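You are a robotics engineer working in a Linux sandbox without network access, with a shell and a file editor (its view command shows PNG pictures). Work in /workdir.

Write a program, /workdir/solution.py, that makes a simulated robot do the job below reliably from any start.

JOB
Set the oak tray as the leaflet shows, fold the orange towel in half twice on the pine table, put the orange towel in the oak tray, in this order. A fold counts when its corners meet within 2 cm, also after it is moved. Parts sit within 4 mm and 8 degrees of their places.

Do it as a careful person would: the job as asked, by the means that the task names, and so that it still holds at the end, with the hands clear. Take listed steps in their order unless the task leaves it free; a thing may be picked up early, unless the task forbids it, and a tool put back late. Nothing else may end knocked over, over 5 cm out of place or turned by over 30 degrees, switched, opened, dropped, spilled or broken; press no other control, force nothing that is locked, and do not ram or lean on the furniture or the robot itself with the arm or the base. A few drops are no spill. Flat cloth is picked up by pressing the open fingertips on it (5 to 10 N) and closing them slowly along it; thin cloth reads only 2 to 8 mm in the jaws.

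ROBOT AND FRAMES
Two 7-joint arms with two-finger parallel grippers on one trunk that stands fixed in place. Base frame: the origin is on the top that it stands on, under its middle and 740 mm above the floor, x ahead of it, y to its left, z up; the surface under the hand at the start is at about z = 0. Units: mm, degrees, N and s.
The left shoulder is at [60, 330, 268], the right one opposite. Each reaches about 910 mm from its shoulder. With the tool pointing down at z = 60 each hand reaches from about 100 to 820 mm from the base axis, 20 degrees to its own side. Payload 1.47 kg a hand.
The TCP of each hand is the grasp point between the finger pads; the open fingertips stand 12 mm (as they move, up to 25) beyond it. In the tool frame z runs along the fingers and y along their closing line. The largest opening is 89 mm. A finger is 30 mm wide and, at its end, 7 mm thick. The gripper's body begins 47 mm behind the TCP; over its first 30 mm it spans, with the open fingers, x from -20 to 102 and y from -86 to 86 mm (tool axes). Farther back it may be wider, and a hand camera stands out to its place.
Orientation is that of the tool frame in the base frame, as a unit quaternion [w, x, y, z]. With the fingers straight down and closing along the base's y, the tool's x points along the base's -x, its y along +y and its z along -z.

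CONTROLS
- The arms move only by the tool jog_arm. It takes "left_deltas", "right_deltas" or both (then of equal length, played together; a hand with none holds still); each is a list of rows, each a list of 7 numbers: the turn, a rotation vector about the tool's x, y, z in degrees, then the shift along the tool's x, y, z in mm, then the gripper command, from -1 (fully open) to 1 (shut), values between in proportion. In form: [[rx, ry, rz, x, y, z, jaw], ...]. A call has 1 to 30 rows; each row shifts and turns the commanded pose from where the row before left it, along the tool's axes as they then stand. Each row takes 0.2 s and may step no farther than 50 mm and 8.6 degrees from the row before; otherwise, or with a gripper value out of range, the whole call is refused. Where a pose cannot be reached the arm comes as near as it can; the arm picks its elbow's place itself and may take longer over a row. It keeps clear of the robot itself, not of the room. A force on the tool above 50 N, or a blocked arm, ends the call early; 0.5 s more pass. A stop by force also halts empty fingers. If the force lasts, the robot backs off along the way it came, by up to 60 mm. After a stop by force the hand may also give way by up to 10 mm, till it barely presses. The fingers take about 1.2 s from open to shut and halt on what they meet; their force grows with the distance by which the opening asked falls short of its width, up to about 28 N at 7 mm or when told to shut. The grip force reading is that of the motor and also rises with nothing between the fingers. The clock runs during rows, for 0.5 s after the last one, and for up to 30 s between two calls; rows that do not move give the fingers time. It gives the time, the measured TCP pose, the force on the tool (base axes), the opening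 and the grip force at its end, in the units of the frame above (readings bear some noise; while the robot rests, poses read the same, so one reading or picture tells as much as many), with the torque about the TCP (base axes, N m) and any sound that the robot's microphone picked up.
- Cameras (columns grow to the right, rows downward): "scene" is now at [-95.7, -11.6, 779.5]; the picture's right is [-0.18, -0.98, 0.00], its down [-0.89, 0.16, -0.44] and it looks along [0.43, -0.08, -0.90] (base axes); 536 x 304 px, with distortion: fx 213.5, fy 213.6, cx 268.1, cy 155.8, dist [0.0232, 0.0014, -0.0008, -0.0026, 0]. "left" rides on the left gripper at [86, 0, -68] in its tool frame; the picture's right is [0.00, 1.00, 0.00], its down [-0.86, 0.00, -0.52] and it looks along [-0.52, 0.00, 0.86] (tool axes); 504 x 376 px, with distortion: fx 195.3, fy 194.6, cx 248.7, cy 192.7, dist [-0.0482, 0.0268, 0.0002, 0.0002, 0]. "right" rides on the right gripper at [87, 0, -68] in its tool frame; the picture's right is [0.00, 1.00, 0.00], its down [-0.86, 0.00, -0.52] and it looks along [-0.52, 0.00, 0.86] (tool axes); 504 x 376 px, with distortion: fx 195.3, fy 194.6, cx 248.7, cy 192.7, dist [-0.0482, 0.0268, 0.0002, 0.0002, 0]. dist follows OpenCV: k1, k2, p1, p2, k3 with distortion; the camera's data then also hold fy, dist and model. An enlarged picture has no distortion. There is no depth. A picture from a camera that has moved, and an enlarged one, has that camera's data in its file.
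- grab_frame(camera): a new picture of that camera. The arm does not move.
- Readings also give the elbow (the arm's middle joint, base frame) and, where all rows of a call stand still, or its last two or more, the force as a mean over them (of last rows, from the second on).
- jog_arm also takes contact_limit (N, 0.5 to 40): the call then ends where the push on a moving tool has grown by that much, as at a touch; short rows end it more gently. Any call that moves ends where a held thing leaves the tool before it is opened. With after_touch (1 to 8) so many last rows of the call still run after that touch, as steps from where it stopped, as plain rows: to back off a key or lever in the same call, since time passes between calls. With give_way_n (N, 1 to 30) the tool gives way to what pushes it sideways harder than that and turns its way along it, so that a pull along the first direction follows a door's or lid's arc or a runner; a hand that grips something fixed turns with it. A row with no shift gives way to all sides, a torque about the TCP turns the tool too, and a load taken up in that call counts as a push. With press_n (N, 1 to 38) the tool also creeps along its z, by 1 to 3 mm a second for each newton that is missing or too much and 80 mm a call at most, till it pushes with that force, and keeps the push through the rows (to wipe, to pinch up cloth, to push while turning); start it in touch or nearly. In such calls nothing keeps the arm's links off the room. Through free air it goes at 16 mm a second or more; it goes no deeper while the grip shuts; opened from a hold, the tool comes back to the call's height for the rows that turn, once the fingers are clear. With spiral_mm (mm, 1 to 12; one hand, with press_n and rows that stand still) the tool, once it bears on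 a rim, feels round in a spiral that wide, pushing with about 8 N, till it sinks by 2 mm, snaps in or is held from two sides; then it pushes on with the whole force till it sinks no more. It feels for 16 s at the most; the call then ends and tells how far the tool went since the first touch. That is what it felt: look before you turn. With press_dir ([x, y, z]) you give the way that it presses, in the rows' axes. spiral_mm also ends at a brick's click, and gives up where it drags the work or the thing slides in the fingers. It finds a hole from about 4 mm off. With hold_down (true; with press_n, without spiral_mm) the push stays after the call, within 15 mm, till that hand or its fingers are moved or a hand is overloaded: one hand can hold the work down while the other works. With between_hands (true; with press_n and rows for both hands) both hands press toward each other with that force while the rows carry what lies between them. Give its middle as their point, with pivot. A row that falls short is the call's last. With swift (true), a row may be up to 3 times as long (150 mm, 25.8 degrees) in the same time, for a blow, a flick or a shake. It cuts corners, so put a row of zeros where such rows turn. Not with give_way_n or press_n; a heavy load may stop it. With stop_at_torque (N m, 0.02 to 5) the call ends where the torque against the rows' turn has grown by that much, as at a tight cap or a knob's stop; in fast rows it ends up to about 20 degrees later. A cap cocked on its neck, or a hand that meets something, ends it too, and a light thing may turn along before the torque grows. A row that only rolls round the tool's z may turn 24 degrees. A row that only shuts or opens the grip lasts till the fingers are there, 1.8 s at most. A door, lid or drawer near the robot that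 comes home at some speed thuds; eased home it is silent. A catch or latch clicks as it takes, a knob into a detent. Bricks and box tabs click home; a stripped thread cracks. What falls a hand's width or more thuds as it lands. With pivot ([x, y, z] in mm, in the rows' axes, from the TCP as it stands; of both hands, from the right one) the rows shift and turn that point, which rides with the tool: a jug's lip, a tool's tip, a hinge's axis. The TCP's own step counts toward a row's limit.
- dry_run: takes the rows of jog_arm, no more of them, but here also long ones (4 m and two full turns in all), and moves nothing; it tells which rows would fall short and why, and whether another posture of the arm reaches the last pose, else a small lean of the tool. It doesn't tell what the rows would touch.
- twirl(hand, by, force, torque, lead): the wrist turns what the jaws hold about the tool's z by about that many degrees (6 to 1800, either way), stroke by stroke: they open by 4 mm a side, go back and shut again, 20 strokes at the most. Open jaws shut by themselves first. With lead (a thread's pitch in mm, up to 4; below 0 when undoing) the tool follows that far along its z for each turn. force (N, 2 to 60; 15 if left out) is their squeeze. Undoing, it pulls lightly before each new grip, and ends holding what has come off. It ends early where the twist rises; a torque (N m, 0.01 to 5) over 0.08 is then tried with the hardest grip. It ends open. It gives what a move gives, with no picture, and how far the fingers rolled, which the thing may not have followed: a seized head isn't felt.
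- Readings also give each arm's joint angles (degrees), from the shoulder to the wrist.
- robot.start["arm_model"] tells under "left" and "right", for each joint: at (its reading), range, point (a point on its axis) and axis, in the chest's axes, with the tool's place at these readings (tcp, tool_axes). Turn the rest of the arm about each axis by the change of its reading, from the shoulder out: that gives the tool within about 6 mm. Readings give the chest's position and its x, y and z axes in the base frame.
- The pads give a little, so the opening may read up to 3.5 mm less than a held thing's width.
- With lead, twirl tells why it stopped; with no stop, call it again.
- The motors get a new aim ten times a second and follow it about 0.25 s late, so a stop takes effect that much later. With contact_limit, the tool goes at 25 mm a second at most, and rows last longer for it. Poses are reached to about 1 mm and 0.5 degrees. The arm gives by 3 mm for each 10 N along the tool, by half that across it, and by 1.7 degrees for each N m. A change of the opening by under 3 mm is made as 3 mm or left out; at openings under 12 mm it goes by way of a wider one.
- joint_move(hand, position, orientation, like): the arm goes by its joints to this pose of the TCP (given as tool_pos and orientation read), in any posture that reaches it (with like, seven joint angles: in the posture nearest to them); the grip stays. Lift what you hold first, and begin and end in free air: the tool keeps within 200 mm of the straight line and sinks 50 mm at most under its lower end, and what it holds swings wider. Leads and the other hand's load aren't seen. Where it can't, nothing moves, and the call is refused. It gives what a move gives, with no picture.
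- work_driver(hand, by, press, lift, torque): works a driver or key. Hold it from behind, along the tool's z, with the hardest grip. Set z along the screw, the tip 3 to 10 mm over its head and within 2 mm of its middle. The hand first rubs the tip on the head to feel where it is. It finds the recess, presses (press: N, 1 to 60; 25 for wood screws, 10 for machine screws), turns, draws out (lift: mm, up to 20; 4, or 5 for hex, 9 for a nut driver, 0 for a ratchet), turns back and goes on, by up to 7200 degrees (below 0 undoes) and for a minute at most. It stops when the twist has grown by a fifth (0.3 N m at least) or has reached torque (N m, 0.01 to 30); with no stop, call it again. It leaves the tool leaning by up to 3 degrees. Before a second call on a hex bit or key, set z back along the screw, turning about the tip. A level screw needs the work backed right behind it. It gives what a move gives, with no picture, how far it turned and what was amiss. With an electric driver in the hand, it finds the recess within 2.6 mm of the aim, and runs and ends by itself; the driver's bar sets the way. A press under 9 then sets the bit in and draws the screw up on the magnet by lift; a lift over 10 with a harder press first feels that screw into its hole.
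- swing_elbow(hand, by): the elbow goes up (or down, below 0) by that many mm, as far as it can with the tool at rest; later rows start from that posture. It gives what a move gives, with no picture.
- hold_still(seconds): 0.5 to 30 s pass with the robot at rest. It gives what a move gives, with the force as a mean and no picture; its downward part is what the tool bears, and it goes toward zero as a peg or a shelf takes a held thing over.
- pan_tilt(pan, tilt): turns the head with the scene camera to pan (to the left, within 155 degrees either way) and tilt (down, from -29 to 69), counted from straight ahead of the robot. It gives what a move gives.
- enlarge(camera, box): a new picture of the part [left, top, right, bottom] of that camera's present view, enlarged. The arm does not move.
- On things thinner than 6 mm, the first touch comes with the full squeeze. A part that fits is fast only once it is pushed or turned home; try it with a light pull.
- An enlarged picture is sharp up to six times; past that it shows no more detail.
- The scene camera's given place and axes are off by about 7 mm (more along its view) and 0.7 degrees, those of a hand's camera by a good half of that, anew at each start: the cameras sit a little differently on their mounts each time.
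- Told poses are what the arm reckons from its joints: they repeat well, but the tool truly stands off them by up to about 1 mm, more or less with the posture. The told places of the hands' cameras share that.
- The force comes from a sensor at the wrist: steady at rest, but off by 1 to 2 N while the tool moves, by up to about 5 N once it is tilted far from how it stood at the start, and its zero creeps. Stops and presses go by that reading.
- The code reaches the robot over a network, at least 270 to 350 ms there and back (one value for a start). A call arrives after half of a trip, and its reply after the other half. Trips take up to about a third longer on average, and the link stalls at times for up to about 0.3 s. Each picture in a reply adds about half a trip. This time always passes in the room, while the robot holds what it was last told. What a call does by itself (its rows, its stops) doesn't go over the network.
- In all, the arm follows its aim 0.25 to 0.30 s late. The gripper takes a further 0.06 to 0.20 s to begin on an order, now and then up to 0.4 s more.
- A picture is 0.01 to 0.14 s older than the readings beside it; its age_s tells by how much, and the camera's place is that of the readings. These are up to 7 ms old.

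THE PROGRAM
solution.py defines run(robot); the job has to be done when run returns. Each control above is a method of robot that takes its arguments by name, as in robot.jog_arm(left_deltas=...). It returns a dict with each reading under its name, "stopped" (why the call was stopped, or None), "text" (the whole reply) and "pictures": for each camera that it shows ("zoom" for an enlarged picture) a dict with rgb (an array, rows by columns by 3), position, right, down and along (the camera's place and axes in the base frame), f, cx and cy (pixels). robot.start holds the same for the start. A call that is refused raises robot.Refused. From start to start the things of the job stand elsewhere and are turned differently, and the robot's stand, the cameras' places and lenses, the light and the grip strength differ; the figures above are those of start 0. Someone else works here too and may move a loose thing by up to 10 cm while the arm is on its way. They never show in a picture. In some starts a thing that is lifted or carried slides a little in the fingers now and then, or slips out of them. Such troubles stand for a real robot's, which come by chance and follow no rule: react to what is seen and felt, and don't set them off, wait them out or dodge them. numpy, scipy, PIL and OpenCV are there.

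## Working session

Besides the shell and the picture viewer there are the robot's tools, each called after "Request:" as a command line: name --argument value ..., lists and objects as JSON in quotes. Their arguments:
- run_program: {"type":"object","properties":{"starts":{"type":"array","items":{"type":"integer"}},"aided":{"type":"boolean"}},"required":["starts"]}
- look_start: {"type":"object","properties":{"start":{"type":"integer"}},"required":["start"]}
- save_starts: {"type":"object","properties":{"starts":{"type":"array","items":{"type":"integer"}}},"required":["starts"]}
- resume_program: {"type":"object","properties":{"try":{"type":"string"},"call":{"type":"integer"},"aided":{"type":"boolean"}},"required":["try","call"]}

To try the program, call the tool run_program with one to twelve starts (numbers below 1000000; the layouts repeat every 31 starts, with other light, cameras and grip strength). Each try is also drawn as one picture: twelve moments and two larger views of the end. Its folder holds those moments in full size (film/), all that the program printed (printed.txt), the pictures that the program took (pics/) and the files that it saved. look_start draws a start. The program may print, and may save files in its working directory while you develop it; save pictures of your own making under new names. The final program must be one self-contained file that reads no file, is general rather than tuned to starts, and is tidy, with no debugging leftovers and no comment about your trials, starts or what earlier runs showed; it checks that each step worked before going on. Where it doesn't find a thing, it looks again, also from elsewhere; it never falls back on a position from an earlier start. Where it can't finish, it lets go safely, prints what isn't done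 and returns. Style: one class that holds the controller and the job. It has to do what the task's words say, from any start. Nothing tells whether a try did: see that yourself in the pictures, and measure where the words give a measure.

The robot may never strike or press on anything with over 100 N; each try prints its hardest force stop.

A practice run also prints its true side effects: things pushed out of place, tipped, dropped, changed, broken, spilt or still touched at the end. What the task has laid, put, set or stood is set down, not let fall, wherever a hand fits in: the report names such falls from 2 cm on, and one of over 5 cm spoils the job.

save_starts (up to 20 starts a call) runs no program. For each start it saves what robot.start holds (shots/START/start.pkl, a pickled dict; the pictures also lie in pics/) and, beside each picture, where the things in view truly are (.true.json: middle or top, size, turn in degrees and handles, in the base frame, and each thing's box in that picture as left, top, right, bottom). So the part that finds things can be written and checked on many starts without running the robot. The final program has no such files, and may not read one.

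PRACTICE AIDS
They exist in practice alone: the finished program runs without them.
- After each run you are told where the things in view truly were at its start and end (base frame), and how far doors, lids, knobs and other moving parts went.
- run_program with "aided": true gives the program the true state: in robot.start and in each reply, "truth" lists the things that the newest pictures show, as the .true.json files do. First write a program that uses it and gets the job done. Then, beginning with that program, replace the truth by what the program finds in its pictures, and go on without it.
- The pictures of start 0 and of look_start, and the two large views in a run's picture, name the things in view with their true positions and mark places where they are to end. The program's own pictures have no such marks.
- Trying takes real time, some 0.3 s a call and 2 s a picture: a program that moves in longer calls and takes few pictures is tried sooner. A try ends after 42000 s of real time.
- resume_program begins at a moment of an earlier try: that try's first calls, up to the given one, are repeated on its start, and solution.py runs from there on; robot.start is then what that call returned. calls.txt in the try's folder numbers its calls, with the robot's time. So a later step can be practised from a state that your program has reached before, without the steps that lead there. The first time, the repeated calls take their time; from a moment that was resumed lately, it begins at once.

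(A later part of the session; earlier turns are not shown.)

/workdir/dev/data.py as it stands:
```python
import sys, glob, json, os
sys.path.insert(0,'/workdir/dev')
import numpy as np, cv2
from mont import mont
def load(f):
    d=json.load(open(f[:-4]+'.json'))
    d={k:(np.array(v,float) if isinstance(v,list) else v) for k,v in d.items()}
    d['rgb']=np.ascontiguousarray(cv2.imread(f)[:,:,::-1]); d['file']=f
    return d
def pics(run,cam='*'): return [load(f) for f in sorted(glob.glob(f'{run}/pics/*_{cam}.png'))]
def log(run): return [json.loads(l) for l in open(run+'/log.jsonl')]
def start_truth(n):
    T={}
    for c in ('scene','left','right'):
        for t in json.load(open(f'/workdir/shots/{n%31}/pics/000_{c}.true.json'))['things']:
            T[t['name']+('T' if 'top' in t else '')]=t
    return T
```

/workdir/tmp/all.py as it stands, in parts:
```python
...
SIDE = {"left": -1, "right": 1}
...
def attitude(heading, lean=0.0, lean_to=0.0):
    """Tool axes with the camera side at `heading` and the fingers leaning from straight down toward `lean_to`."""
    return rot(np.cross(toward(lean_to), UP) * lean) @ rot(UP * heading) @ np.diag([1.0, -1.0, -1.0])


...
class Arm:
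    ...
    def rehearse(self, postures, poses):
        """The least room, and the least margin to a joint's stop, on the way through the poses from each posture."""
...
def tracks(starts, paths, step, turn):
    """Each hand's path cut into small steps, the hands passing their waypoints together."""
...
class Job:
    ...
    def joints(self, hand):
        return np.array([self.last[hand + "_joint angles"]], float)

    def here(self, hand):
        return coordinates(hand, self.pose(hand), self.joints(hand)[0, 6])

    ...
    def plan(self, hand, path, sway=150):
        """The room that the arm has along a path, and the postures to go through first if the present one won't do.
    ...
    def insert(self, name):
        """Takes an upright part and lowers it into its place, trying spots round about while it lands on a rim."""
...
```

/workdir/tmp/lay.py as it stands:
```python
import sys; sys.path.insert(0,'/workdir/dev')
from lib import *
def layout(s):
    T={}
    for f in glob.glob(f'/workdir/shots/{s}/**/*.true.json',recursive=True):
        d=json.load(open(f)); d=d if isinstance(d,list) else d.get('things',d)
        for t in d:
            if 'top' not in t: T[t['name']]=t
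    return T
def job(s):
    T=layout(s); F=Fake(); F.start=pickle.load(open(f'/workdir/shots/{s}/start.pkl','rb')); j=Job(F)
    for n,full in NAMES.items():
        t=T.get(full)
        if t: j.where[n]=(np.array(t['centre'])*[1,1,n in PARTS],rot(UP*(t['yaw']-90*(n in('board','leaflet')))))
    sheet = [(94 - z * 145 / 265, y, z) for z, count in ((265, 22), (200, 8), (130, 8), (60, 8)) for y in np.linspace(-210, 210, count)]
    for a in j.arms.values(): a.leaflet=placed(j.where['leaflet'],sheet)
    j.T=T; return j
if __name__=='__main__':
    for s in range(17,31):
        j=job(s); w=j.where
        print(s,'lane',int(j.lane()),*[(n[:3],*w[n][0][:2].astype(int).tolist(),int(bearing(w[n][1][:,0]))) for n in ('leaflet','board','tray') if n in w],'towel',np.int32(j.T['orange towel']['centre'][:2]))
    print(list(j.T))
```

```bash
cd /workdir; cat src/1_vision.py
```

```text
# ---------------------------------------------------------------- the things of the job

class Shape:
    """A rigid thing: convex pieces, its colour as a streak in chroma, the ways it can lie, and rims of hollows."""

    def __init__(self, pieces, colour, stances, rims=(), round_=False, hollow=True):
        self.pieces, self.points = pieces, np.concatenate(pieces)
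        self.colour, self.rims, self.round = colour, rims, round_
        self.stances, self.hollow = stances, hollow

    def rest_height(self, axes):
        return -(self.points @ axes[2]).min()

    def distance(self, pose, points):
        """How far points are from the thing's bounding cylinder or box; below zero inside."""
        low, high = self.points.min(0), self.points.max(0)
        local = within(pose, points) - (low + high) / 2
        beyond = abs(local) - (high - low) / 2
        if self.round:
            beyond = np.stack([norm(local[..., :2]) - high[0], beyond[..., 2]], -1)
        return norm(np.maximum(beyond, 0)) + np.minimum(beyond.max(-1), 0)

    def outline(self, pose, eye, count):
        """Points on the visible edges, their outward normals across the line of sight, and which are rims."""
        look = unit(pose[0] - eye)
        across = np.linalg.svd(look[None])[2][1:]

        def flat(points):
            return np.float32((points - eye) @ across.T / ((points - eye) @ look)[:, None])

        pieces = [placed(pose, piece) for piece in self.pieces]
        hulls = [piece[cv2.convexHull(flat(piece), returnPoints=False)[:, 0]] for piece in pieces]
        loops = hulls + [placed(pose, rim) for rim in self.rims if look @ pose[1][:, 2] < -0.2]
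        lengths = [norm(np.roll(loop, 1, 0) - loop).sum() for loop in loops]
        found = []
        for i, loop in enumerate(loops):
            points, tangents = along_loop(loop, max(8, round(count * lengths[i] / sum(lengths))))
            normals = unit(np.cross(tangents, points - eye))
            normals *= np.sign((normals * (points - points.mean(0))).sum())
            for point, normal, q in zip(points, normals, flat(points).tolist()):
                if i >= len(hulls) or all(cv2.pointPolygonTest(flat(h), q, False) < 0 for h in hulls if h is not loop):
                    found.append((point, normal, i >= len(hulls)))
        return [np.array(column) for column in zip(*found)]


def stack(*rings):
    return np.concatenate([ring(*r) for r in rings])


def box(*spans):
    return np.array(list(itertools.product(*spans)), float)


def turned(step, span=360, tipped=(0, 0, 0)):
    return [rot(UP * yaw) @ rot(tipped) for yaw in range(0, span, step)]


def bottle(colour):
    body, cap = stack((-36, 13), (-34, 14.5), (16.5, 14.5), (22, 9.5)), stack((23, 11.2), (34.5, 11.2), (36, 9.5))
    return Shape([body, cap], colour, turned(360) + turned(20, tipped=90 * LEFT), round_=True)


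WELLS = {"yellow": (92, 107, 15.7), "pink": (92, 68, 15.7), "teal": (92, 29, 15.7), "crock": (92, -20, 24),
         "dish": (92, -92.5, 28, 39, 0.1)}
TRAY_FLOOR, WELL_TOP, TRAY_RIM, BAY_MIDDLE = 6, 18, 24, (-37, 0, 0)
WHITE = [(-0.01, -0.02), (0.05, 0.08), 0.05]
SHAPES = {
    "yellow": bottle([(0.03, 0.5), (0.2, 1.0), 0.06]),
    "pink": bottle([(0.12, -0.02), (0.42, 0.06), 0.07]),
    "teal": bottle([(-0.3, 0.02), (-0.7, 0.05), 0.09]),
    "crock": Shape([stack((-23, 21), (-13, 22.5), (12, 22.5), (23, 20))], [(-0.15, -0.18), (0.25, -0.4), 0.09],
                   turned(360) + turned(30, tipped=90 * LEFT), [ring(22, 15.5)], round_=True),
    "cork": Shape([stack((-2.5, 19), (8, 19), (10.5, 17)), stack((-10.5, 14), (-2.5, 15))],
                  [(0.15, 0.38), (0.35, 0.66), 0.05], turned(360), [ring(9, 18.2)], round_=True, hollow=False),
    "dish": Shape([stack((-12, 25.5, 36, 7.5), (11, 27, 38, 8), (12, 26, 37, 7))], WHITE, turned(12, 180),
                  [ring(12, 23, 34, 3)]),
    "soap": Shape([stack((-11, 14, 25, 3), (-6, 17, 28, 6.5), (6, 17, 28, 6.5), (11, 14, 25, 3))],
                  [(-0.03, 0.3), (-0.06, 0.7), 0.05], turned(15, 180) + turned(15, 180, 90 * LEFT)),
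    "tray": Shape([box((-135, 53), (-140, 140), (0, TRAY_RIM)), box((53, 135), (-140, 140), (0, WELL_TOP))],
                  [(0.18, 0.33), (0.36, 0.52), 0.07], turned(3),
                  [ring(WELL_TOP, *well[2:]) + at(well, 0) for well in WELLS.values()]
                  + [np.array([(x, y * side, z) for side in (1, -1)
                               for x, y, z in ((53, 131, WELL_TOP), (53, 131, TRAY_RIM), (-126, 131, TRAY_RIM))[::side]])]),
    "board": Shape([box((-42.5, 42.5), (-220, 220), (0, 8))], [(0.22, 0.2), (0.42, 0.42), 0.05], turned(2, 180)),
    "leaflet": Shape([np.r_[box([94], (-210, 210), [2]), box([-51], (-210, 210), [265])]], WHITE,
                     [rot(UP * yaw) for yaw in range(-12, 13, 2)]),
}
PITCH = 4
GRID = np.stack(np.meshgrid(np.arange(100, 780, PITCH), np.arange(-660, 600, PITCH), 0.0, indexing="ij"), -1)[:, :, 0]
PARTS = ("yellow", "pink", "teal", "crock", "cork", "dish", "soap")
BRIGHT_PARTS = ("yellow", "pink", "teal", "crock", "soap")


# ---------------------------------------------------------------- vision

class View:
    """A picture with its camera, corrected by the camera's offset on its mount."""

    def __init__(self, picture, mount, hidden=()):
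        self.told = np.array(picture["position"]), np.c_[picture["right"], picture["down"], picture["along"]]
        self.focal = np.array([picture["f"], picture.get("fy", picture["f"])])
        self.middle = np.array([picture["cx"], picture["cy"]])
        self.dist = np.array(picture.get("dist", np.zeros(5)), float)
        self.rgb = np.ascontiguousarray(picture["rgb"])
        self.lab = cv2.cvtColor(cv2.GaussianBlur(np.float32(self.rgb) / 255, (0, 0), 0.6), cv2.COLOR_RGB2Lab)
        self.lab[..., 0] *= 0.7
        self.chroma = -np.diff(np.log(np.float32(self.rgb) + 8))
        self.likenesses = {}
        self.remount(mount)
        self.clear = np.ones(self.rgb.shape[:2], np.uint8)
        for piece in hidden:
            self.hide(piece)

    def remount(self, mount):
        self.pose = compose(self.told, (mount[:3], rot(mount[3:])))

    def hide(self, piece):
        """Marks what a convex piece covers as not seen."""
        piece = piece[within(self.pose, piece)[:, 2] > 5]
        if len(piece) > 2:
            hull = cv2.convexHull(np.int32(self.project(piece)))
            cv2.fillConvexPoly(self.clear, hull, 0)
            cv2.polylines(self.clear, [hull], True, 0, int(self.focal[0] / 20))

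    def project(self, points):
        local = within(self.pose, points)
        x, y = np.moveaxis(np.clip(local[..., :2] / np.maximum(local[..., 2:], 1), -2, 2), -1, 0)
        k1, k2, p1, p2, k3 = self.dist
        r2 = x * x + y * y
        gain = 1 + r2 * (k1 + r2 * (k2 + r2 * k3)) + 2 * (p1 * y + p2 * x)
        return np.stack([x * gain + p2 * r2, y * gain + p1 * r2], -1) * self.focal + self.middle

    def sight(self, pixels):
        """Unit lines of sight in the camera's axes."""
        matrix = np.r_[np.c_[np.diag(self.focal), self.middle], [UP]]
        flat = cv2.undistortPoints(np.float64(pixels).reshape(-1, 1, 2), matrix, self.dist)[:, 0]
        return unit(np.c_[flat, np.ones(len(flat))])

    def likeness(self, colour):
        key = str(colour)
        if key not in self.likenesses:
            offset, streak = self.chroma - np.float32(colour[0]), np.float32(colour[1]) - np.float32(colour[0])
            off = norm(offset - np.clip(offset @ streak / (streak @ streak), 0, 1)[..., None] * streak)
            self.likenesses[key] = np.float32(1 / (1 + (off / colour[2] / 1.3) ** 4))
        return self.likenesses[key]

    def redness(self):
        """Red over green, allowing for the way the camera bleaches bright colours."""
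        red, green, _ = cv2.split(cv2.GaussianBlur(np.float32(self.rgb), (0, 0), 0.6))
        return np.log((red + 20) / (green + 20)) / (1 - (red / 310) ** 2)


def sample(image, pixels):
    return cv2.remap(image, np.float32(pixels), None, cv2.INTER_LINEAR)


def calibrate(views):
    """The mount offset of a hand camera that makes matched features of its views agree."""
    sift = cv2.SIFT_create(1500, contrastThreshold=0.015, enable_precise_upscale=True)
    features, pairs = [], []
    for view in views:
        keys, codes = sift.detectAndCompute(cv2.cvtColor(view.rgb, cv2.COLOR_RGB2GRAY), view.clear)
        features.append((view.told, view.sight([key.pt for key in keys]), codes))
    for (first, a, a_codes), (second, b, b_codes) in itertools.combinations(features, 2):
        good = [m for m, n in cv2.BFMatcher().knnMatch(a_codes, b_codes, k=2) if m.distance < 0.8 * n.distance]
        if good and norm(first[0] - second[0]) > 40:
            pairs.append((first, second, a[[m.queryIdx for m in good]], b[[m.trainIdx for m in good]]))

    def misses(mount):
        out, turn = [], rot(mount[3:])
        for first, second, a, b in pairs:
            a, b = a @ (first[1] @ turn).T, b @ (second[1] @ turn).T
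            base = placed(first, mount[:3]) - placed(second, mount[:3])
            out.append((np.cross(base, a) * b).sum(1) / np.hypot(norm(np.cross(base, a)), norm(np.cross(base, b))))
        return np.concatenate(out) * views[0].focal[0]

    mount = np.zeros(6)
    for gate, scale in ((10, 2), (3, 0.5), (1.2, 0.3)):
        kept = abs(misses(mount)) < gate
        mount = least_squares(lambda m: np.r_[misses(m)[kept], m[:3] / 13, m[3:] / 1.3], mount,
                              loss="cauchy", f_scale=scale).x
    return mount


def agreement(shape, views, pose, shifts, turns, slack, count):
    """How well the shape's edges match the views, from 0 to 1, for each of many small changes of a pose."""
    total, weight = 0, 0
    for view in views:
        points, normals, rim = shape.outline(pose, view.pose[0], count)
        outward = view.project(points + normals) - view.project(points)
        pixels = view.project(pose[0] + shifts[:, None] + (points - pose[0]) @ turns.transpose(0, 2, 1))
        inner, outer = pixels - max(slack, 2.5) * outward, pixels + max(slack, 2.5) * outward
        step = sample(view.lab, pixels + slack * outward) - sample(view.lab, pixels - slack * outward)
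        like = view.likeness(shape.colour)
        inside, outside = sample(like, inner), sample(like, outer)
        contrast = np.where(rim, np.maximum(step[..., 0] * (1 if shape.hollow else -1), 0), norm(step))
        colour = np.where(rim, 0.3 + 0.7 * outside, (0.3 + 0.7 * inside) * (1 - 0.6 * outside))
        seen = sample(view.clear, inner) & sample(view.clear, outer)
        total = total + (seen * colour * contrast / (contrast + 6)).mean(1)
        weight = weight + seen.mean(1)
    return total / np.maximum(weight, (0.7 if shape.points.max() < 50 else 0.3) * min(len(views), 3))


def refine(shape, views, pose, shift, turn, frame=np.eye(3), rounds=12):
    """Anneals a pose within the given spreads along and about the axes of `frame`; gives its score and itself."""
    random, count = np.random.default_rng(0), 90 + 30 * len(shape.rims)
    for scale in np.geomspace(1, 0.1, rounds):
        steps = random.normal(size=(160, 6)) * scale * np.r_[shift, turn]
        shifts, turns = steps[:, :3] @ frame.T, steps[:, 3:] @ frame.T
        if shape.round:
            turns -= np.outer(turns @ pose[1][:, 2], pose[1][:, 2])
        scores = agreement(shape, views, pose, shifts, rot(turns), max(0.7, scale * max(shift)), count)
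        best = np.argsort(-scores)[:8]
        pose = pose[0] + shifts[best].mean(0), rot(turns[best].mean(0)) @ pose[1]
    return agreement(shape, views, pose, np.zeros((1, 3)), np.eye(3)[None], 1.5, count)[0], pose


def settle(name, views, pose, spread):
    """Refines a pose that may be about `spread` mm off; gives its score and itself."""
    shape = SHAPES[name]
    if name not in PARTS:
        return refine(shape, views, pose, [spread, spread, 3 * (name == "tray")], [0, 0, spread / 3])
    lying = abs(pose[1][2, 2]) < 0.5
    level = rot(swing(pose[1][:, 2], at(pose[1][:, 2], 0) if lying else UP)) @ pose[1]
    flat = refine(shape, views, (pose[0], level), [spread] * 3, [0, 0, 2 * spread])
    tilted = refine(shape, views, flat[1], [2] * 3, [8] * 3)
    return tilted if tilted[0] > flat[0] + 0.04 else flat


def colour_vote(colour, views, points):
    """The share of the views that show the colour at each point."""
    pixels = [view.project(points) for view in views]
    seen = [sample(view.clear, px) for view, px in zip(views, pixels)]
    likes = [sample(view.likeness(colour), px) for view, px in zip(views, pixels)]
    return np.float32((np.array(likes) * seen).sum(0) / (np.sum(seen, 0) + 0.5))


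def blur(image, spread):
    return cv2.GaussianBlur(image, (0, 0), spread)


def expanse(colour, views):
    """The spots of the grid in or beside a patch of the colour that is larger than any of the parts."""
    _, labels, stats, _ = cv2.connectedComponentsWithStats(np.uint8(colour_vote(colour, views, GRID + 20 * UP) > 0.45))
    return cv2.dilate(np.uint8((stats[labels, cv2.CC_STAT_AREA] * PITCH ** 2 > 9000) & (labels > 0)), None, iterations=4)


def part_guesses(shape, views):
    """For each way a small part can lie: the height of its middle, and how much each spot looks like a blob of it."""
    votes = {}
    for axes in shape.stances:
        height = round(shape.rest_height(axes) + 5)
        if height not in votes:
            vote = colour_vote(shape.colour, views, GRID + height * UP)
            votes[height] = blur(vote, 2) - 0.7 * blur(vote, 8)
        yield axes, height, votes[height]


def edge_guesses(shape, views):
    """For each turn of a large thing: how well its low edges line up with those seen, at each spot."""
    points, normals, _ = shape.outline((np.zeros(3), np.eye(3)), 1e4 * UP, 500)
    points, normals = points[points[:, 2] < 30], normals[points[:, 2] < 30]
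    edges, seen = 0, 0.5
    for view in views:
        pixels = view.project(GRID + np.median(points[:, 2]) * UP)
        clear = cv2.erode(sample(view.clear, pixels), None)
        dx, dy = np.gradient(sample(blur(view.lab, 1), pixels), axis=(0, 1))
        doubled = ((dx + 1j * dy) ** 2).sum(-1)
        edges, seen = edges + clear * doubled / (abs(doubled) + 6), seen + clear
    for axes in shape.stances:
        template = np.zeros((131, 131), complex)
        cells = np.int32(np.round(points @ axes[:2].T / PITCH)) + 65
        np.add.at(template, tuple(cells.T), (normals @ axes[:2].T @ [1, 1j]) ** 2)
        yield axes, 0, correlate(edges / seen, template, "same").real


def search(name, views, allowed):
    """The best match of a thing among the allowed spots of the grid: its score and pose."""
    shape, small = SHAPES[name], name in PARTS
    too_large = expanse(shape.colour, views) * (name in BRIGHT_PARTS)
    guesses, found = [], []
    for axes, height, vote in (part_guesses if small else edge_guesses)(shape, views):
        vote = (vote * (1 - 0.7 * too_large))[allowed]
        best = np.argsort(-vote)[:400 if small else 60]
        guesses.append((vote[best[0]], GRID[allowed][best] + height * UP, axes))

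    def merit(score, pose):
        afloat = abs(pose[0][2] - shape.rest_height(pose[1]) - 25) > 33
        return score - 0.2 * afloat - 0.2 * too_large.flat[norm(GRID - at(pose[0], 0)).argmin()]

    for _, spots, axes in sorted(guesses, key=lambda guess: -guess[0])[:24]:
        while len(spots):
            near = norm(spots - spots[0]) < 60
            scores = agreement(shape, views, (spots[0], axes), spots[near] - spots[0], np.eye(3)[None], 3,
                               32 if small else 100)
            pose = spots[near][scores.argmax()], axes
            found.append((merit(scores.max(), pose), pose))
            spots = spots[~near]
    shortlist = []
    for _, pose in sorted(found, key=lambda match: -match[0]):
        if len(shortlist) < 6 and sum(norm(pose[0] - listed[0]) < 40 for listed in shortlist) < (2 if small else 3):
            shortlist.append(pose)
    best = max((settle(name, views, pose, 4) for pose in shortlist), key=lambda match: merit(*match))
    return merit(*best), best[1]


def locate(name, views, expected, allowed):
    """The match of a thing at its expected pose, unless there is a clearly better one nearby."""
    score, pose = settle(name, views, expected, 4)
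    if score < 0.55:
        nearby = search(name, views, allowed & (norm(GRID - at(expected[0], 0)) < 110))
        if nearby[0] > score + 0.08 * (score > 0.3):
            return nearby
    return score, pose


def fit_wells(view, pose, wells, height_free):
    """The tray's pose that lays the rims of these wells on the steps in brightness of one view."""
    loops = [along_loop(ring(WELL_TOP, *well[2:]) + at(well, 0), 3 * round(well[2])) for well in wells]
    points, tangents = map(np.concatenate, zip(*loops))
    normals, spread = np.cross(tangents, UP), np.array([3, 3, 3 * height_free, 0.5])
    random, best, middle = np.random.default_rng(0), np.zeros(4), points.mean(0)
    for scale in np.geomspace(1, 0.06, 16):
        trials = best + random.normal(size=(300, 4)) * scale * spread
        sides = [view.project(placed(pose, (points - middle + side * max(0.8, 2 * scale) * normals)
                                     @ rot(np.outer(-trials[:, 3], UP)) + middle + trials[:, None, :3])) for side in (1, -1)]
        step = sample(view.lab, sides[0])[..., 0] - sample(view.lab, sides[1])[..., 0]
        scores = (sample(view.clear, sides[0]) * sample(view.clear, sides[1]) * step / (abs(step) + 8)).sum(1)
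        best = trials[np.argsort(-scores)[:12]].mean(0)
    turn = rot(UP * best[3])
    return compose(pose, (best[:3] + middle - turn @ middle, turn))
```

```bash
cd /workdir; cat tmp/a3.py tmp/a4.py; awk '{n=substr($1,2)+0} n>=352 && n<=380' runs/081_start101/say.txt | cut -c1-260
```

```text
import sys; sys.path.insert(0,'dev')
from dg import *
def seam(views,tip,end):
    reach=np.arange(140,290,3.)[:,None]; out=[]
    for view in views:
        ways=np.array([toward(a) for a in bearing(end-tip)+np.arange(-12,12,.25)])[:,None]
        light=sample(view.lab,view.project(tip+reach*ways+7*UP))[...,0]; clear=sample(view.clear,view.project(tip+reach*ways+7*UP))
        dark=(np.minimum(light[:-8],light[8:])-light[4:-4]).clip(0,2)*clear[4:-4]
        out.append(cv2.dilate(dark,np.ones((5,1))).mean(1).max())
    return max(out)
for R,c in attempts('081'):
    if c['back']: continue
    vs=[R.view(n) for n in [n for n in R.files if n<=c['d']][-2:]]; j=job_at(R,c['d']); o=Outline(vs,4,j.bare_table()); span=c['span']; lane=j.lane()
    A,D,B=[min(o.tips(),key=lambda t:norm(t[0]-[x,lane+s*span,0]))[0] for x,s in ((715,1),(500,.67),(520,.3))]; C=np.array([700,lane,0])
    print(R.d[14:],c['d'],c['a'],c['msg'],'%.2f %.2f'%(seam(vs,D,C),seam(vs,B,A)),end=' | ')
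import sys,os; sys.path.insert(0,'dev'); sys.path.insert(0,'tmp')
from lay import *
out=[]
for s in sorted(map(int,os.listdir('shots'))):
    try: j=job(s)
    except Exception as e: print(s,'?'); continue
    o=f"{s}:"
    for h in SIDE:
        path=[(at(j.pose(h)[0]*[.9,1,1],300),j.pose(h)[1])]+[(np.array(p[:3],float),attitude(*p[3:])) for p in j.SURVEY[h]]
        r=j.arms[h].rehearse(j.joints(h),tracks({h:j.here(h)},{h:path},45,8)[h])[:,0]; o+=f" {int(j.joints(h)[0,0])},{int(j.joints(h)[0,1])}>{r[0]:.0f}/{r[1]:.0f}"
    out.append(o)
print(*out,sep=' | ')
#352 TIGHT right 5.5 ([687,-34,156] y-0 t136)
#359 grip [r,8.8,28.2]
#360 36min RESULT gripped 14 [[4,-4],[-3,-4],[-1,-14]] 8.8
#365 TEXT jog_arm [right hand out of reach, approached as far as the arm can: row 9 (row 9: the arm is stretched; short by 15.0 mm and 0.0 degrees)]
#365 SETBACK a pose is out of reach
#367 TEXT jog_arm [right hand out of reach, approached as far as the arm can: row 3 (row 3: the arm is stretched; short by 36.0 mm and 0.0 degrees)]
#367 SETBACK a pose is out of reach
#374 SETBACK the towel is not to be seen
#378 SETBACK the towel is not to be seen
```

```bash
cd /workdir; python3 - <<'P'
import json
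for l in open('runs/081_start101/log.jsonl'):
    d=json.loads(l)
    if 358<=d['n']<=370: print(d['n'],d['call'],d.get('right_tool_pos'),d.get('right_width'),d.get('right_joint angles'))
P
grep -n "RESULT\|CLEARED\|tray (" runs/081_start101/say.txt | cut -c1-200; cat dev/lib.py; cat tmp/lay.py; cat dev/dg.py
```

```text
358 jog_arm [749.7, 31.8, 40.2] 39.9 [164.6, -99.2, -91.9, 61.8, -72.2, 45.2, 29.2]
359 jog_arm [748.9, 32.4, 40.4] 8.8 [164.6, -99.1, -92.0, 61.9, -72.4, 45.3, 29.5]
360 grab_frame None None None
361 jog_arm [590.6, 97.9, 331.7] 8.4 [157.6, -65.4, -80.0, 90.9, -77.9, 63.0, 55.8]
362 jog_arm [450.1, -232.9, 329.4] 8.4 [129.1, -87.7, -56.7, 90.0, -37.9, 120.7, -28.8]
363 jog_arm [651.5, -168.2, 50.9] 8.8 [158.2, -96.7, -77.4, 46.9, -65.9, 105.6, -68.7]
364 jog_arm [651.2, -168.2, 51.4] 29.6 [158.1, -96.7, -77.4, 47.1, -65.9, 105.6, -68.4]
365 jog_arm [665.7, -186.3, 146.2] 29.6 [169.7, -83.8, -81.0, 22.6, -59.4, 115.6, -75.4]
366 jog_arm [665.7, -186.3, 146.1] 49.6 [169.7, -83.8, -81.0, 22.6, -59.4, 115.6, -75.4]
367 jog_arm [656.4, -185.6, 203.6] 49.6 [171.6, -78.3, -81.2, 18.8, -57.2, 119.9, -74.2]
368 joint_move [615.6, -381.4, 320.5] 49.6 [123.3, -68.9, -72.4, 68.2, -52.5, 108.8, -60.4]
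369 joint_move [439.8, -470.3, 289.7] 49.6 [77.4, -64.1, -60.0, 116.7, -52.6, 101.6, -44.6]
370 jog_arm [440.2, -469.3, 290.7] 49.6 [77.9, -63.3, -60.2, 116.2, -52.5, 102.1, -45.0]
17:#36 tray ([573,-162,.00] y80 t0) err [-1.0,-2.2] .12 0
30:#66 tray ([573,-162,.00] y80 t0) err [-.90,-1.9] .15 0
42:#102 tray ([573,-162,.00] y80 t0) err [-1.1,-2.2] .14 0
53:#122 9min CLEARED 739 57
118:#335 35min RESULT fold1 [-1.0,-2.0] [5.0,-1.0] over [20.0,19.0,16.0,21.0] 126 120
122:#351 36min RESULT fold2 17 [[-1,-1],[-10,3],[-5,-14]] [201,144]
125:#360 36min RESULT gripped 14 [[4,-4],[-3,-4],[-1,-14]] 8.8
import sys, glob, json, pickle, time
sys.path.insert(0,'/workdir/dev')
from data import *
open('/workdir/tmp/all.py','w').write(''.join(open(_f).read() for _f in sorted(glob.glob('/workdir/src/[0-9]*.py'))))
exec(compile(open('/workdir/tmp/all.py').read(),'/workdir/tmp/all.py','exec'))
np.set_printoptions(precision=1,suppress=True,linewidth=200)
NAMES={'yellow':'yellow miniature','pink':'pink miniature','teal':'teal miniature','crock':'stoneware crock','cork':'wide cork','dish':'china dish','soap':'olive soap tablet','tray':'oak tray','board':'toiletries board','leaflet':'oak tray leaflet'}
CAM=(np.array([86.5,0,-68]),np.array([[0,1,0],[-.856,0,-.517],[-.517,0,.856]]).T)
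def view(p,x,full=None,width=88.8):
    q=full or p; tool=compose((q['position'],np.c_[q['right'],q['down'],q['along']]),inverse(CAM))
    return View(p,x,[placed(tool,k) for k in hand_pieces(width)])
def draw(v,items,crop=None,size=250):
    im=v.rgb[:,:,::-1].copy(); im[v.clear==0]=im[v.clear==0]//2+np.uint8([100,0,0]); o=np.zeros(2); k=1
    if crop is not None:
        c=v.project(crop[0]); r=norm(v.project(crop[0]+crop[1]*v.pose[1][:,0])-c); k=size/2/r; o=c-r
        im=cv2.warpAffine(im,np.array([[k,0,-k*o[0]],[0,k,-k*o[1]]]),(size,size),flags=cv2.INTER_CUBIC)
    for sh,pose in items:
        for q in (v.project(sh.outline(pose,v.pose[0],70)[0])-o)*k: cv2.circle(im,tuple(np.int32(q*16)),14,(0,0,255),-1,cv2.LINE_AA,4)
    return im
class Run:
    def __init__(s,d):
        s.d=d if d.startswith('runs') else 'runs/'+d; s.log={r['n']:r for r in log(s.d)}
        fs=[f for f in sorted(glob.glob(s.d+'/pics/*.png')) if not f.split('/')[-1].startswith('000_')]
        ns=[n for n,r in s.log.items() if r['call'] in ('grab_frame','enlarge')]
        s.files=dict(zip(ns,fs))
    def state(s,n): return [r for k,r in s.log.items() if k<=n and 'left_tool_pos' in r][-1]
    def pose(s,n,h):
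        r=s.state(n); w,*v=r[h+'_orientation']; return np.array(r[h+'_tool_pos']),Rotation.from_quat([*v,w]).as_matrix()
    def view(s,n,mount=None):
        c=s.log[n]['camera']; m=np.array(s.log[max(s.log)]['mount'][c]) if mount is None else mount
        return View(load(s.files[n]),m,[placed(s.pose(n,c),k) for k in hand_pieces(s.state(n)[c+'_width'])] if c!='scene' else [])
    def truth(s,n,name):
        return [t for k,r in s.log.items() if k<=n for t in r.get('truth',[]) if t['name']==NAMES.get(name,name) and 'top' not in t][-1]
def states(R):
    f=open(R.d+'/states.pkl','rb'); S={}
    while True:
        try: n,s=pickle.load(f); S[n]=s
        except EOFError: return S
def cases(pattern,kind='search',names=PARTS,last=260):
    import re
    for d in sorted(glob.glob('runs/'+pattern)):
        R=Run(d); S=states(R); seen=set()
        for l in open(d+'/say.txt'):
            m=re.match(r'#(\d+) '+kind+r' (\w+)',l)
            if m and 24<int(m[1])<last and m[2] in names and R.log[int(m[1])]['call']=='enlarge':
                n,name=int(m[1]),m[2]; t=R.truth(n,name); key=(name,*t['centre'],len(S[n]['set']))
                if key in seen: continue
                seen.add(key); vs=[R.view(k) for k in [k for k in R.files if k<=n][-2 if kind=='search' else -1:]]
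                for p in S[n]['set']*(name=='tray')+list(S[n]['held'][:1] if S[n]['held'] else ()):
                    for v in vs[-1:] if S[n]['held'] and p==S[n]['held'][0] else vs: v.hide(placed(S[n]['where'][p],SHAPES[p].points))
                yield d[5:],n,name,vs,t
class Fake:
    Refused=KeyError
    def __init__(s): s.start=pickle.load(open('/workdir/shots/0/start.pkl','rb'))
def job_at(R,n):
    j=Job(Fake()); st=states(R)[n]; j.__dict__.update(st); j.last=R.state(n)
    for a in j.arms.values(): a.leaflet=st['sheet']
    return j
def rectify(v,pose,xs,ys,z):
    G=np.stack(np.meshgrid(xs,ys,float(z),indexing='ij'),-1)[:,:,0]; return sample(v.rgb,v.project(placed(pose,G)))[:,:,::-1].copy()
import sys; sys.path.insert(0,'/workdir/dev')
from lib import *
def layout(s):
    T={}
    for f in glob.glob(f'/workdir/shots/{s}/**/*.true.json',recursive=True):
        d=json.load(open(f)); d=d if isinstance(d,list) else d.get('things',d)
        for t in d:
            if 'top' not in t: T[t['name']]=t
    return T
def job(s):
    T=layout(s); F=Fake(); F.start=pickle.load(open(f'/workdir/shots/{s}/start.pkl','rb')); j=Job(F)
    for n,full in NAMES.items():
        t=T.get(full)
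        if t: j.where[n]=(np.array(t['centre'])*[1,1,n in PARTS],rot(UP*(t['yaw']-90*(n in('board','leaflet')))))
    sheet = [(94 - z * 145 / 265, y, z) for z, count in ((265, 22), (200, 8), (130, 8), (60, 8)) for y in np.linspace(-210, 210, count)]
    for a in j.arms.values(): a.leaflet=placed(j.where['leaflet'],sheet)
    j.T=T; return j
if __name__=='__main__':
    for s in range(17,31):
        j=job(s); w=j.where
        print(s,'lane',int(j.lane()),*[(n[:3],*w[n][0][:2].astype(int).tolist(),int(bearing(w[n][1][:,0]))) for n in ('leaflet','board','tray') if n in w],'towel',np.int32(j.T['orange towel']['centre'][:2]))
    print(list(j.T))
import sys,re; sys.path.insert(0,'dev')
from lib import *
def attempts(run):
  for d in sorted(glob.glob('runs/'+run+'_start*')):
    R=Run(d); cur=None
    for l in open(d+'/say.txt'):
        m=re.match(r'#(\d+) (.*)',l)
        if not m: continue
        n,t=int(m[1]),m[2]
        if 'caught' in t: cur=dict(c=n,span=int(t.split()[2]),msg='')
        elif cur and 'SETBACK' in t: cur['msg']+=t.split()[-1]
        elif cur and t.startswith('outline'):
            if R.pose(n,'left')[0][2]>270:
                cur['a']=int(t.split()[1]); cur['e']=n
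                if 'd' in cur: yield R,cur
                cur=None
            else:
                cur['d']=n; cur['back']=R.pose(n,'right')[0][0]<560; k=np.array(R.truth(cur['c'],'orange towel')['own_corners'])
                for h in SIDE: e=norm(k-placed(R.pose(cur['c'],h),15*UP)); cur[h]=(int(e.argmin()),int(e.min()))
if __name__=='__main__':
  ims=[]
  for R,c in attempts(sys.argv[1]):
    k=np.array(R.truth(c['d'],'orange towel')['own_corners']); r=c['right'][0]; k=k[[r,r^1,r^2,r^3]]
    if not eval(sys.argv[2]): continue
    v=R.view([n for n in R.files if n<=c['d']][-1]); vs=[R.view(n) for n in [n for n in R.files if n<=c['d']][-2:]]; v=max(vs,key=lambda v:v.pose[0][1]); y0=int(R.pose(c['d'],'right')[0][1])
    im=rectify(v,(np.zeros(3),np.eye(3)),np.arange(770,390,-2.),np.arange(y0+490,y0-10,-2.),6)
    for p,nm in zip(k,'CDAB'): q=(int((y0+490-p[1])/2),int((770-p[0])/2)); cv2.circle(im,q,2,(255,0,0),-1); cv2.putText(im,nm+str(int(p[2])),q,0,.35,(255,0,0),1)
    cv2.putText(im,f"{R.d[14:]}#{c['d']} L{c['left']} R{c['right'][1]} {c['msg']} a{c['a']}".replace(', ',':'),(2,11),0,.38,(0,255,0),1); ims.append(im)
  print(len(ims)); ims=ims[:20]; ims+=[ims[0]*0]*(-len(ims)%4); cv2.imwrite('tmp/v.png',np.vstack([np.hstack(ims[i:i+4]) for i in range(0,len(ims),4)]))
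```

```bash
cd /workdir; cat > tmp/a5.py <<'P'
import sys,os; sys.path.insert(0,'dev'); sys.path.insert(0,'tmp')
from lay import *
out=[]
for s in sorted(map(int,os.listdir('shots'))):
    try: j=job(s)
    except Exception as e: print(s,'?'); continue
    o=""
    for h in SIDE:
        path=[(np.array(p[:3],float),attitude(*p[3:])) for p in j.SURVEY[h]]
        r=j.arms[h].rehearse(j.joints(h),tracks({h:j.here(h)},{h:path},45,8)[h])[:,0]
        room,legs=j.plan(h,path,200)
        if r.min()<10: o+=f" {h[0]} {j.joints(h)[0,:3].astype(int)} now{j.arms[h].room(j.joints(h))[0]:.0f} >{r[0]:.0f}/{r[1]:.0f} plan {room:.0f} n{len(legs)} {legs[-1][:3].astype(int) if len(legs) else ''}"
    if o: print(s,j.where['leaflet'][0][:2].astype(int),o)
P
python3 tmp/a5.py
```

```text
4 [165  21]  r [104 -39 -88] now90 >75/8 plan 16 n1 [ 60 -22 -42]
15 [166  16]  r [-33  36  45] now4 >4/-0 plan 7 n0 
17 [163  31]  r [-33  36  45] now19 >18/-0 plan 16 n1 [ 10 -16   0]
22 [175  23]  r [-33  36  45] now13 >12/-0 plan 16 n1 [ 10 -16   0]
25 [168  41]  r [-44  47  69] now37 >37/-12 plan 19 n1 [  0 -16   8]
27 [171  21]  r [-33  36  45] now10 >10/-0 plan 13 n1 [  0 -16   8]
30 [169  53]  r [-76  36  95] now96 >96/-0 plan 12 n4 [102 -26 -88]
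43 [168   2]  l [  69   61 -111] now4 >4/-25 plan 18 n1 [ 98 -61 -57]
44 [174  40]  r [100 -30 -67] now110 >92/8 plan 16 n1 [ 62 -23 -43]
48 [163  31]  r [103 -34 -84] now97 >83/10 plan 10 n0 
53 [175  23]  r [104 -39 -88] now97 >83/8 plan 16 n1 [ 60 -22 -42]
58 [171  21]  r [-35  36  50] now11 >2/-1 plan 13 n1 [ 10 -16   0]
98 [163  -8]  r [25 -2  5] now31 >-1/20 plan 18 n1 [ 27 -16 -14]
115 [175  23]  r [-33  36  45] now13 >12/-0 plan 16 n1 [ 10 -16   0]
120 [171  21]  r [-39  40  58] now13 >-6/-25 plan 13 n1 [  0 -16   8]
123 [169  53]  r [-77  28  90] now97 >97/7 plan 9 n0 
```

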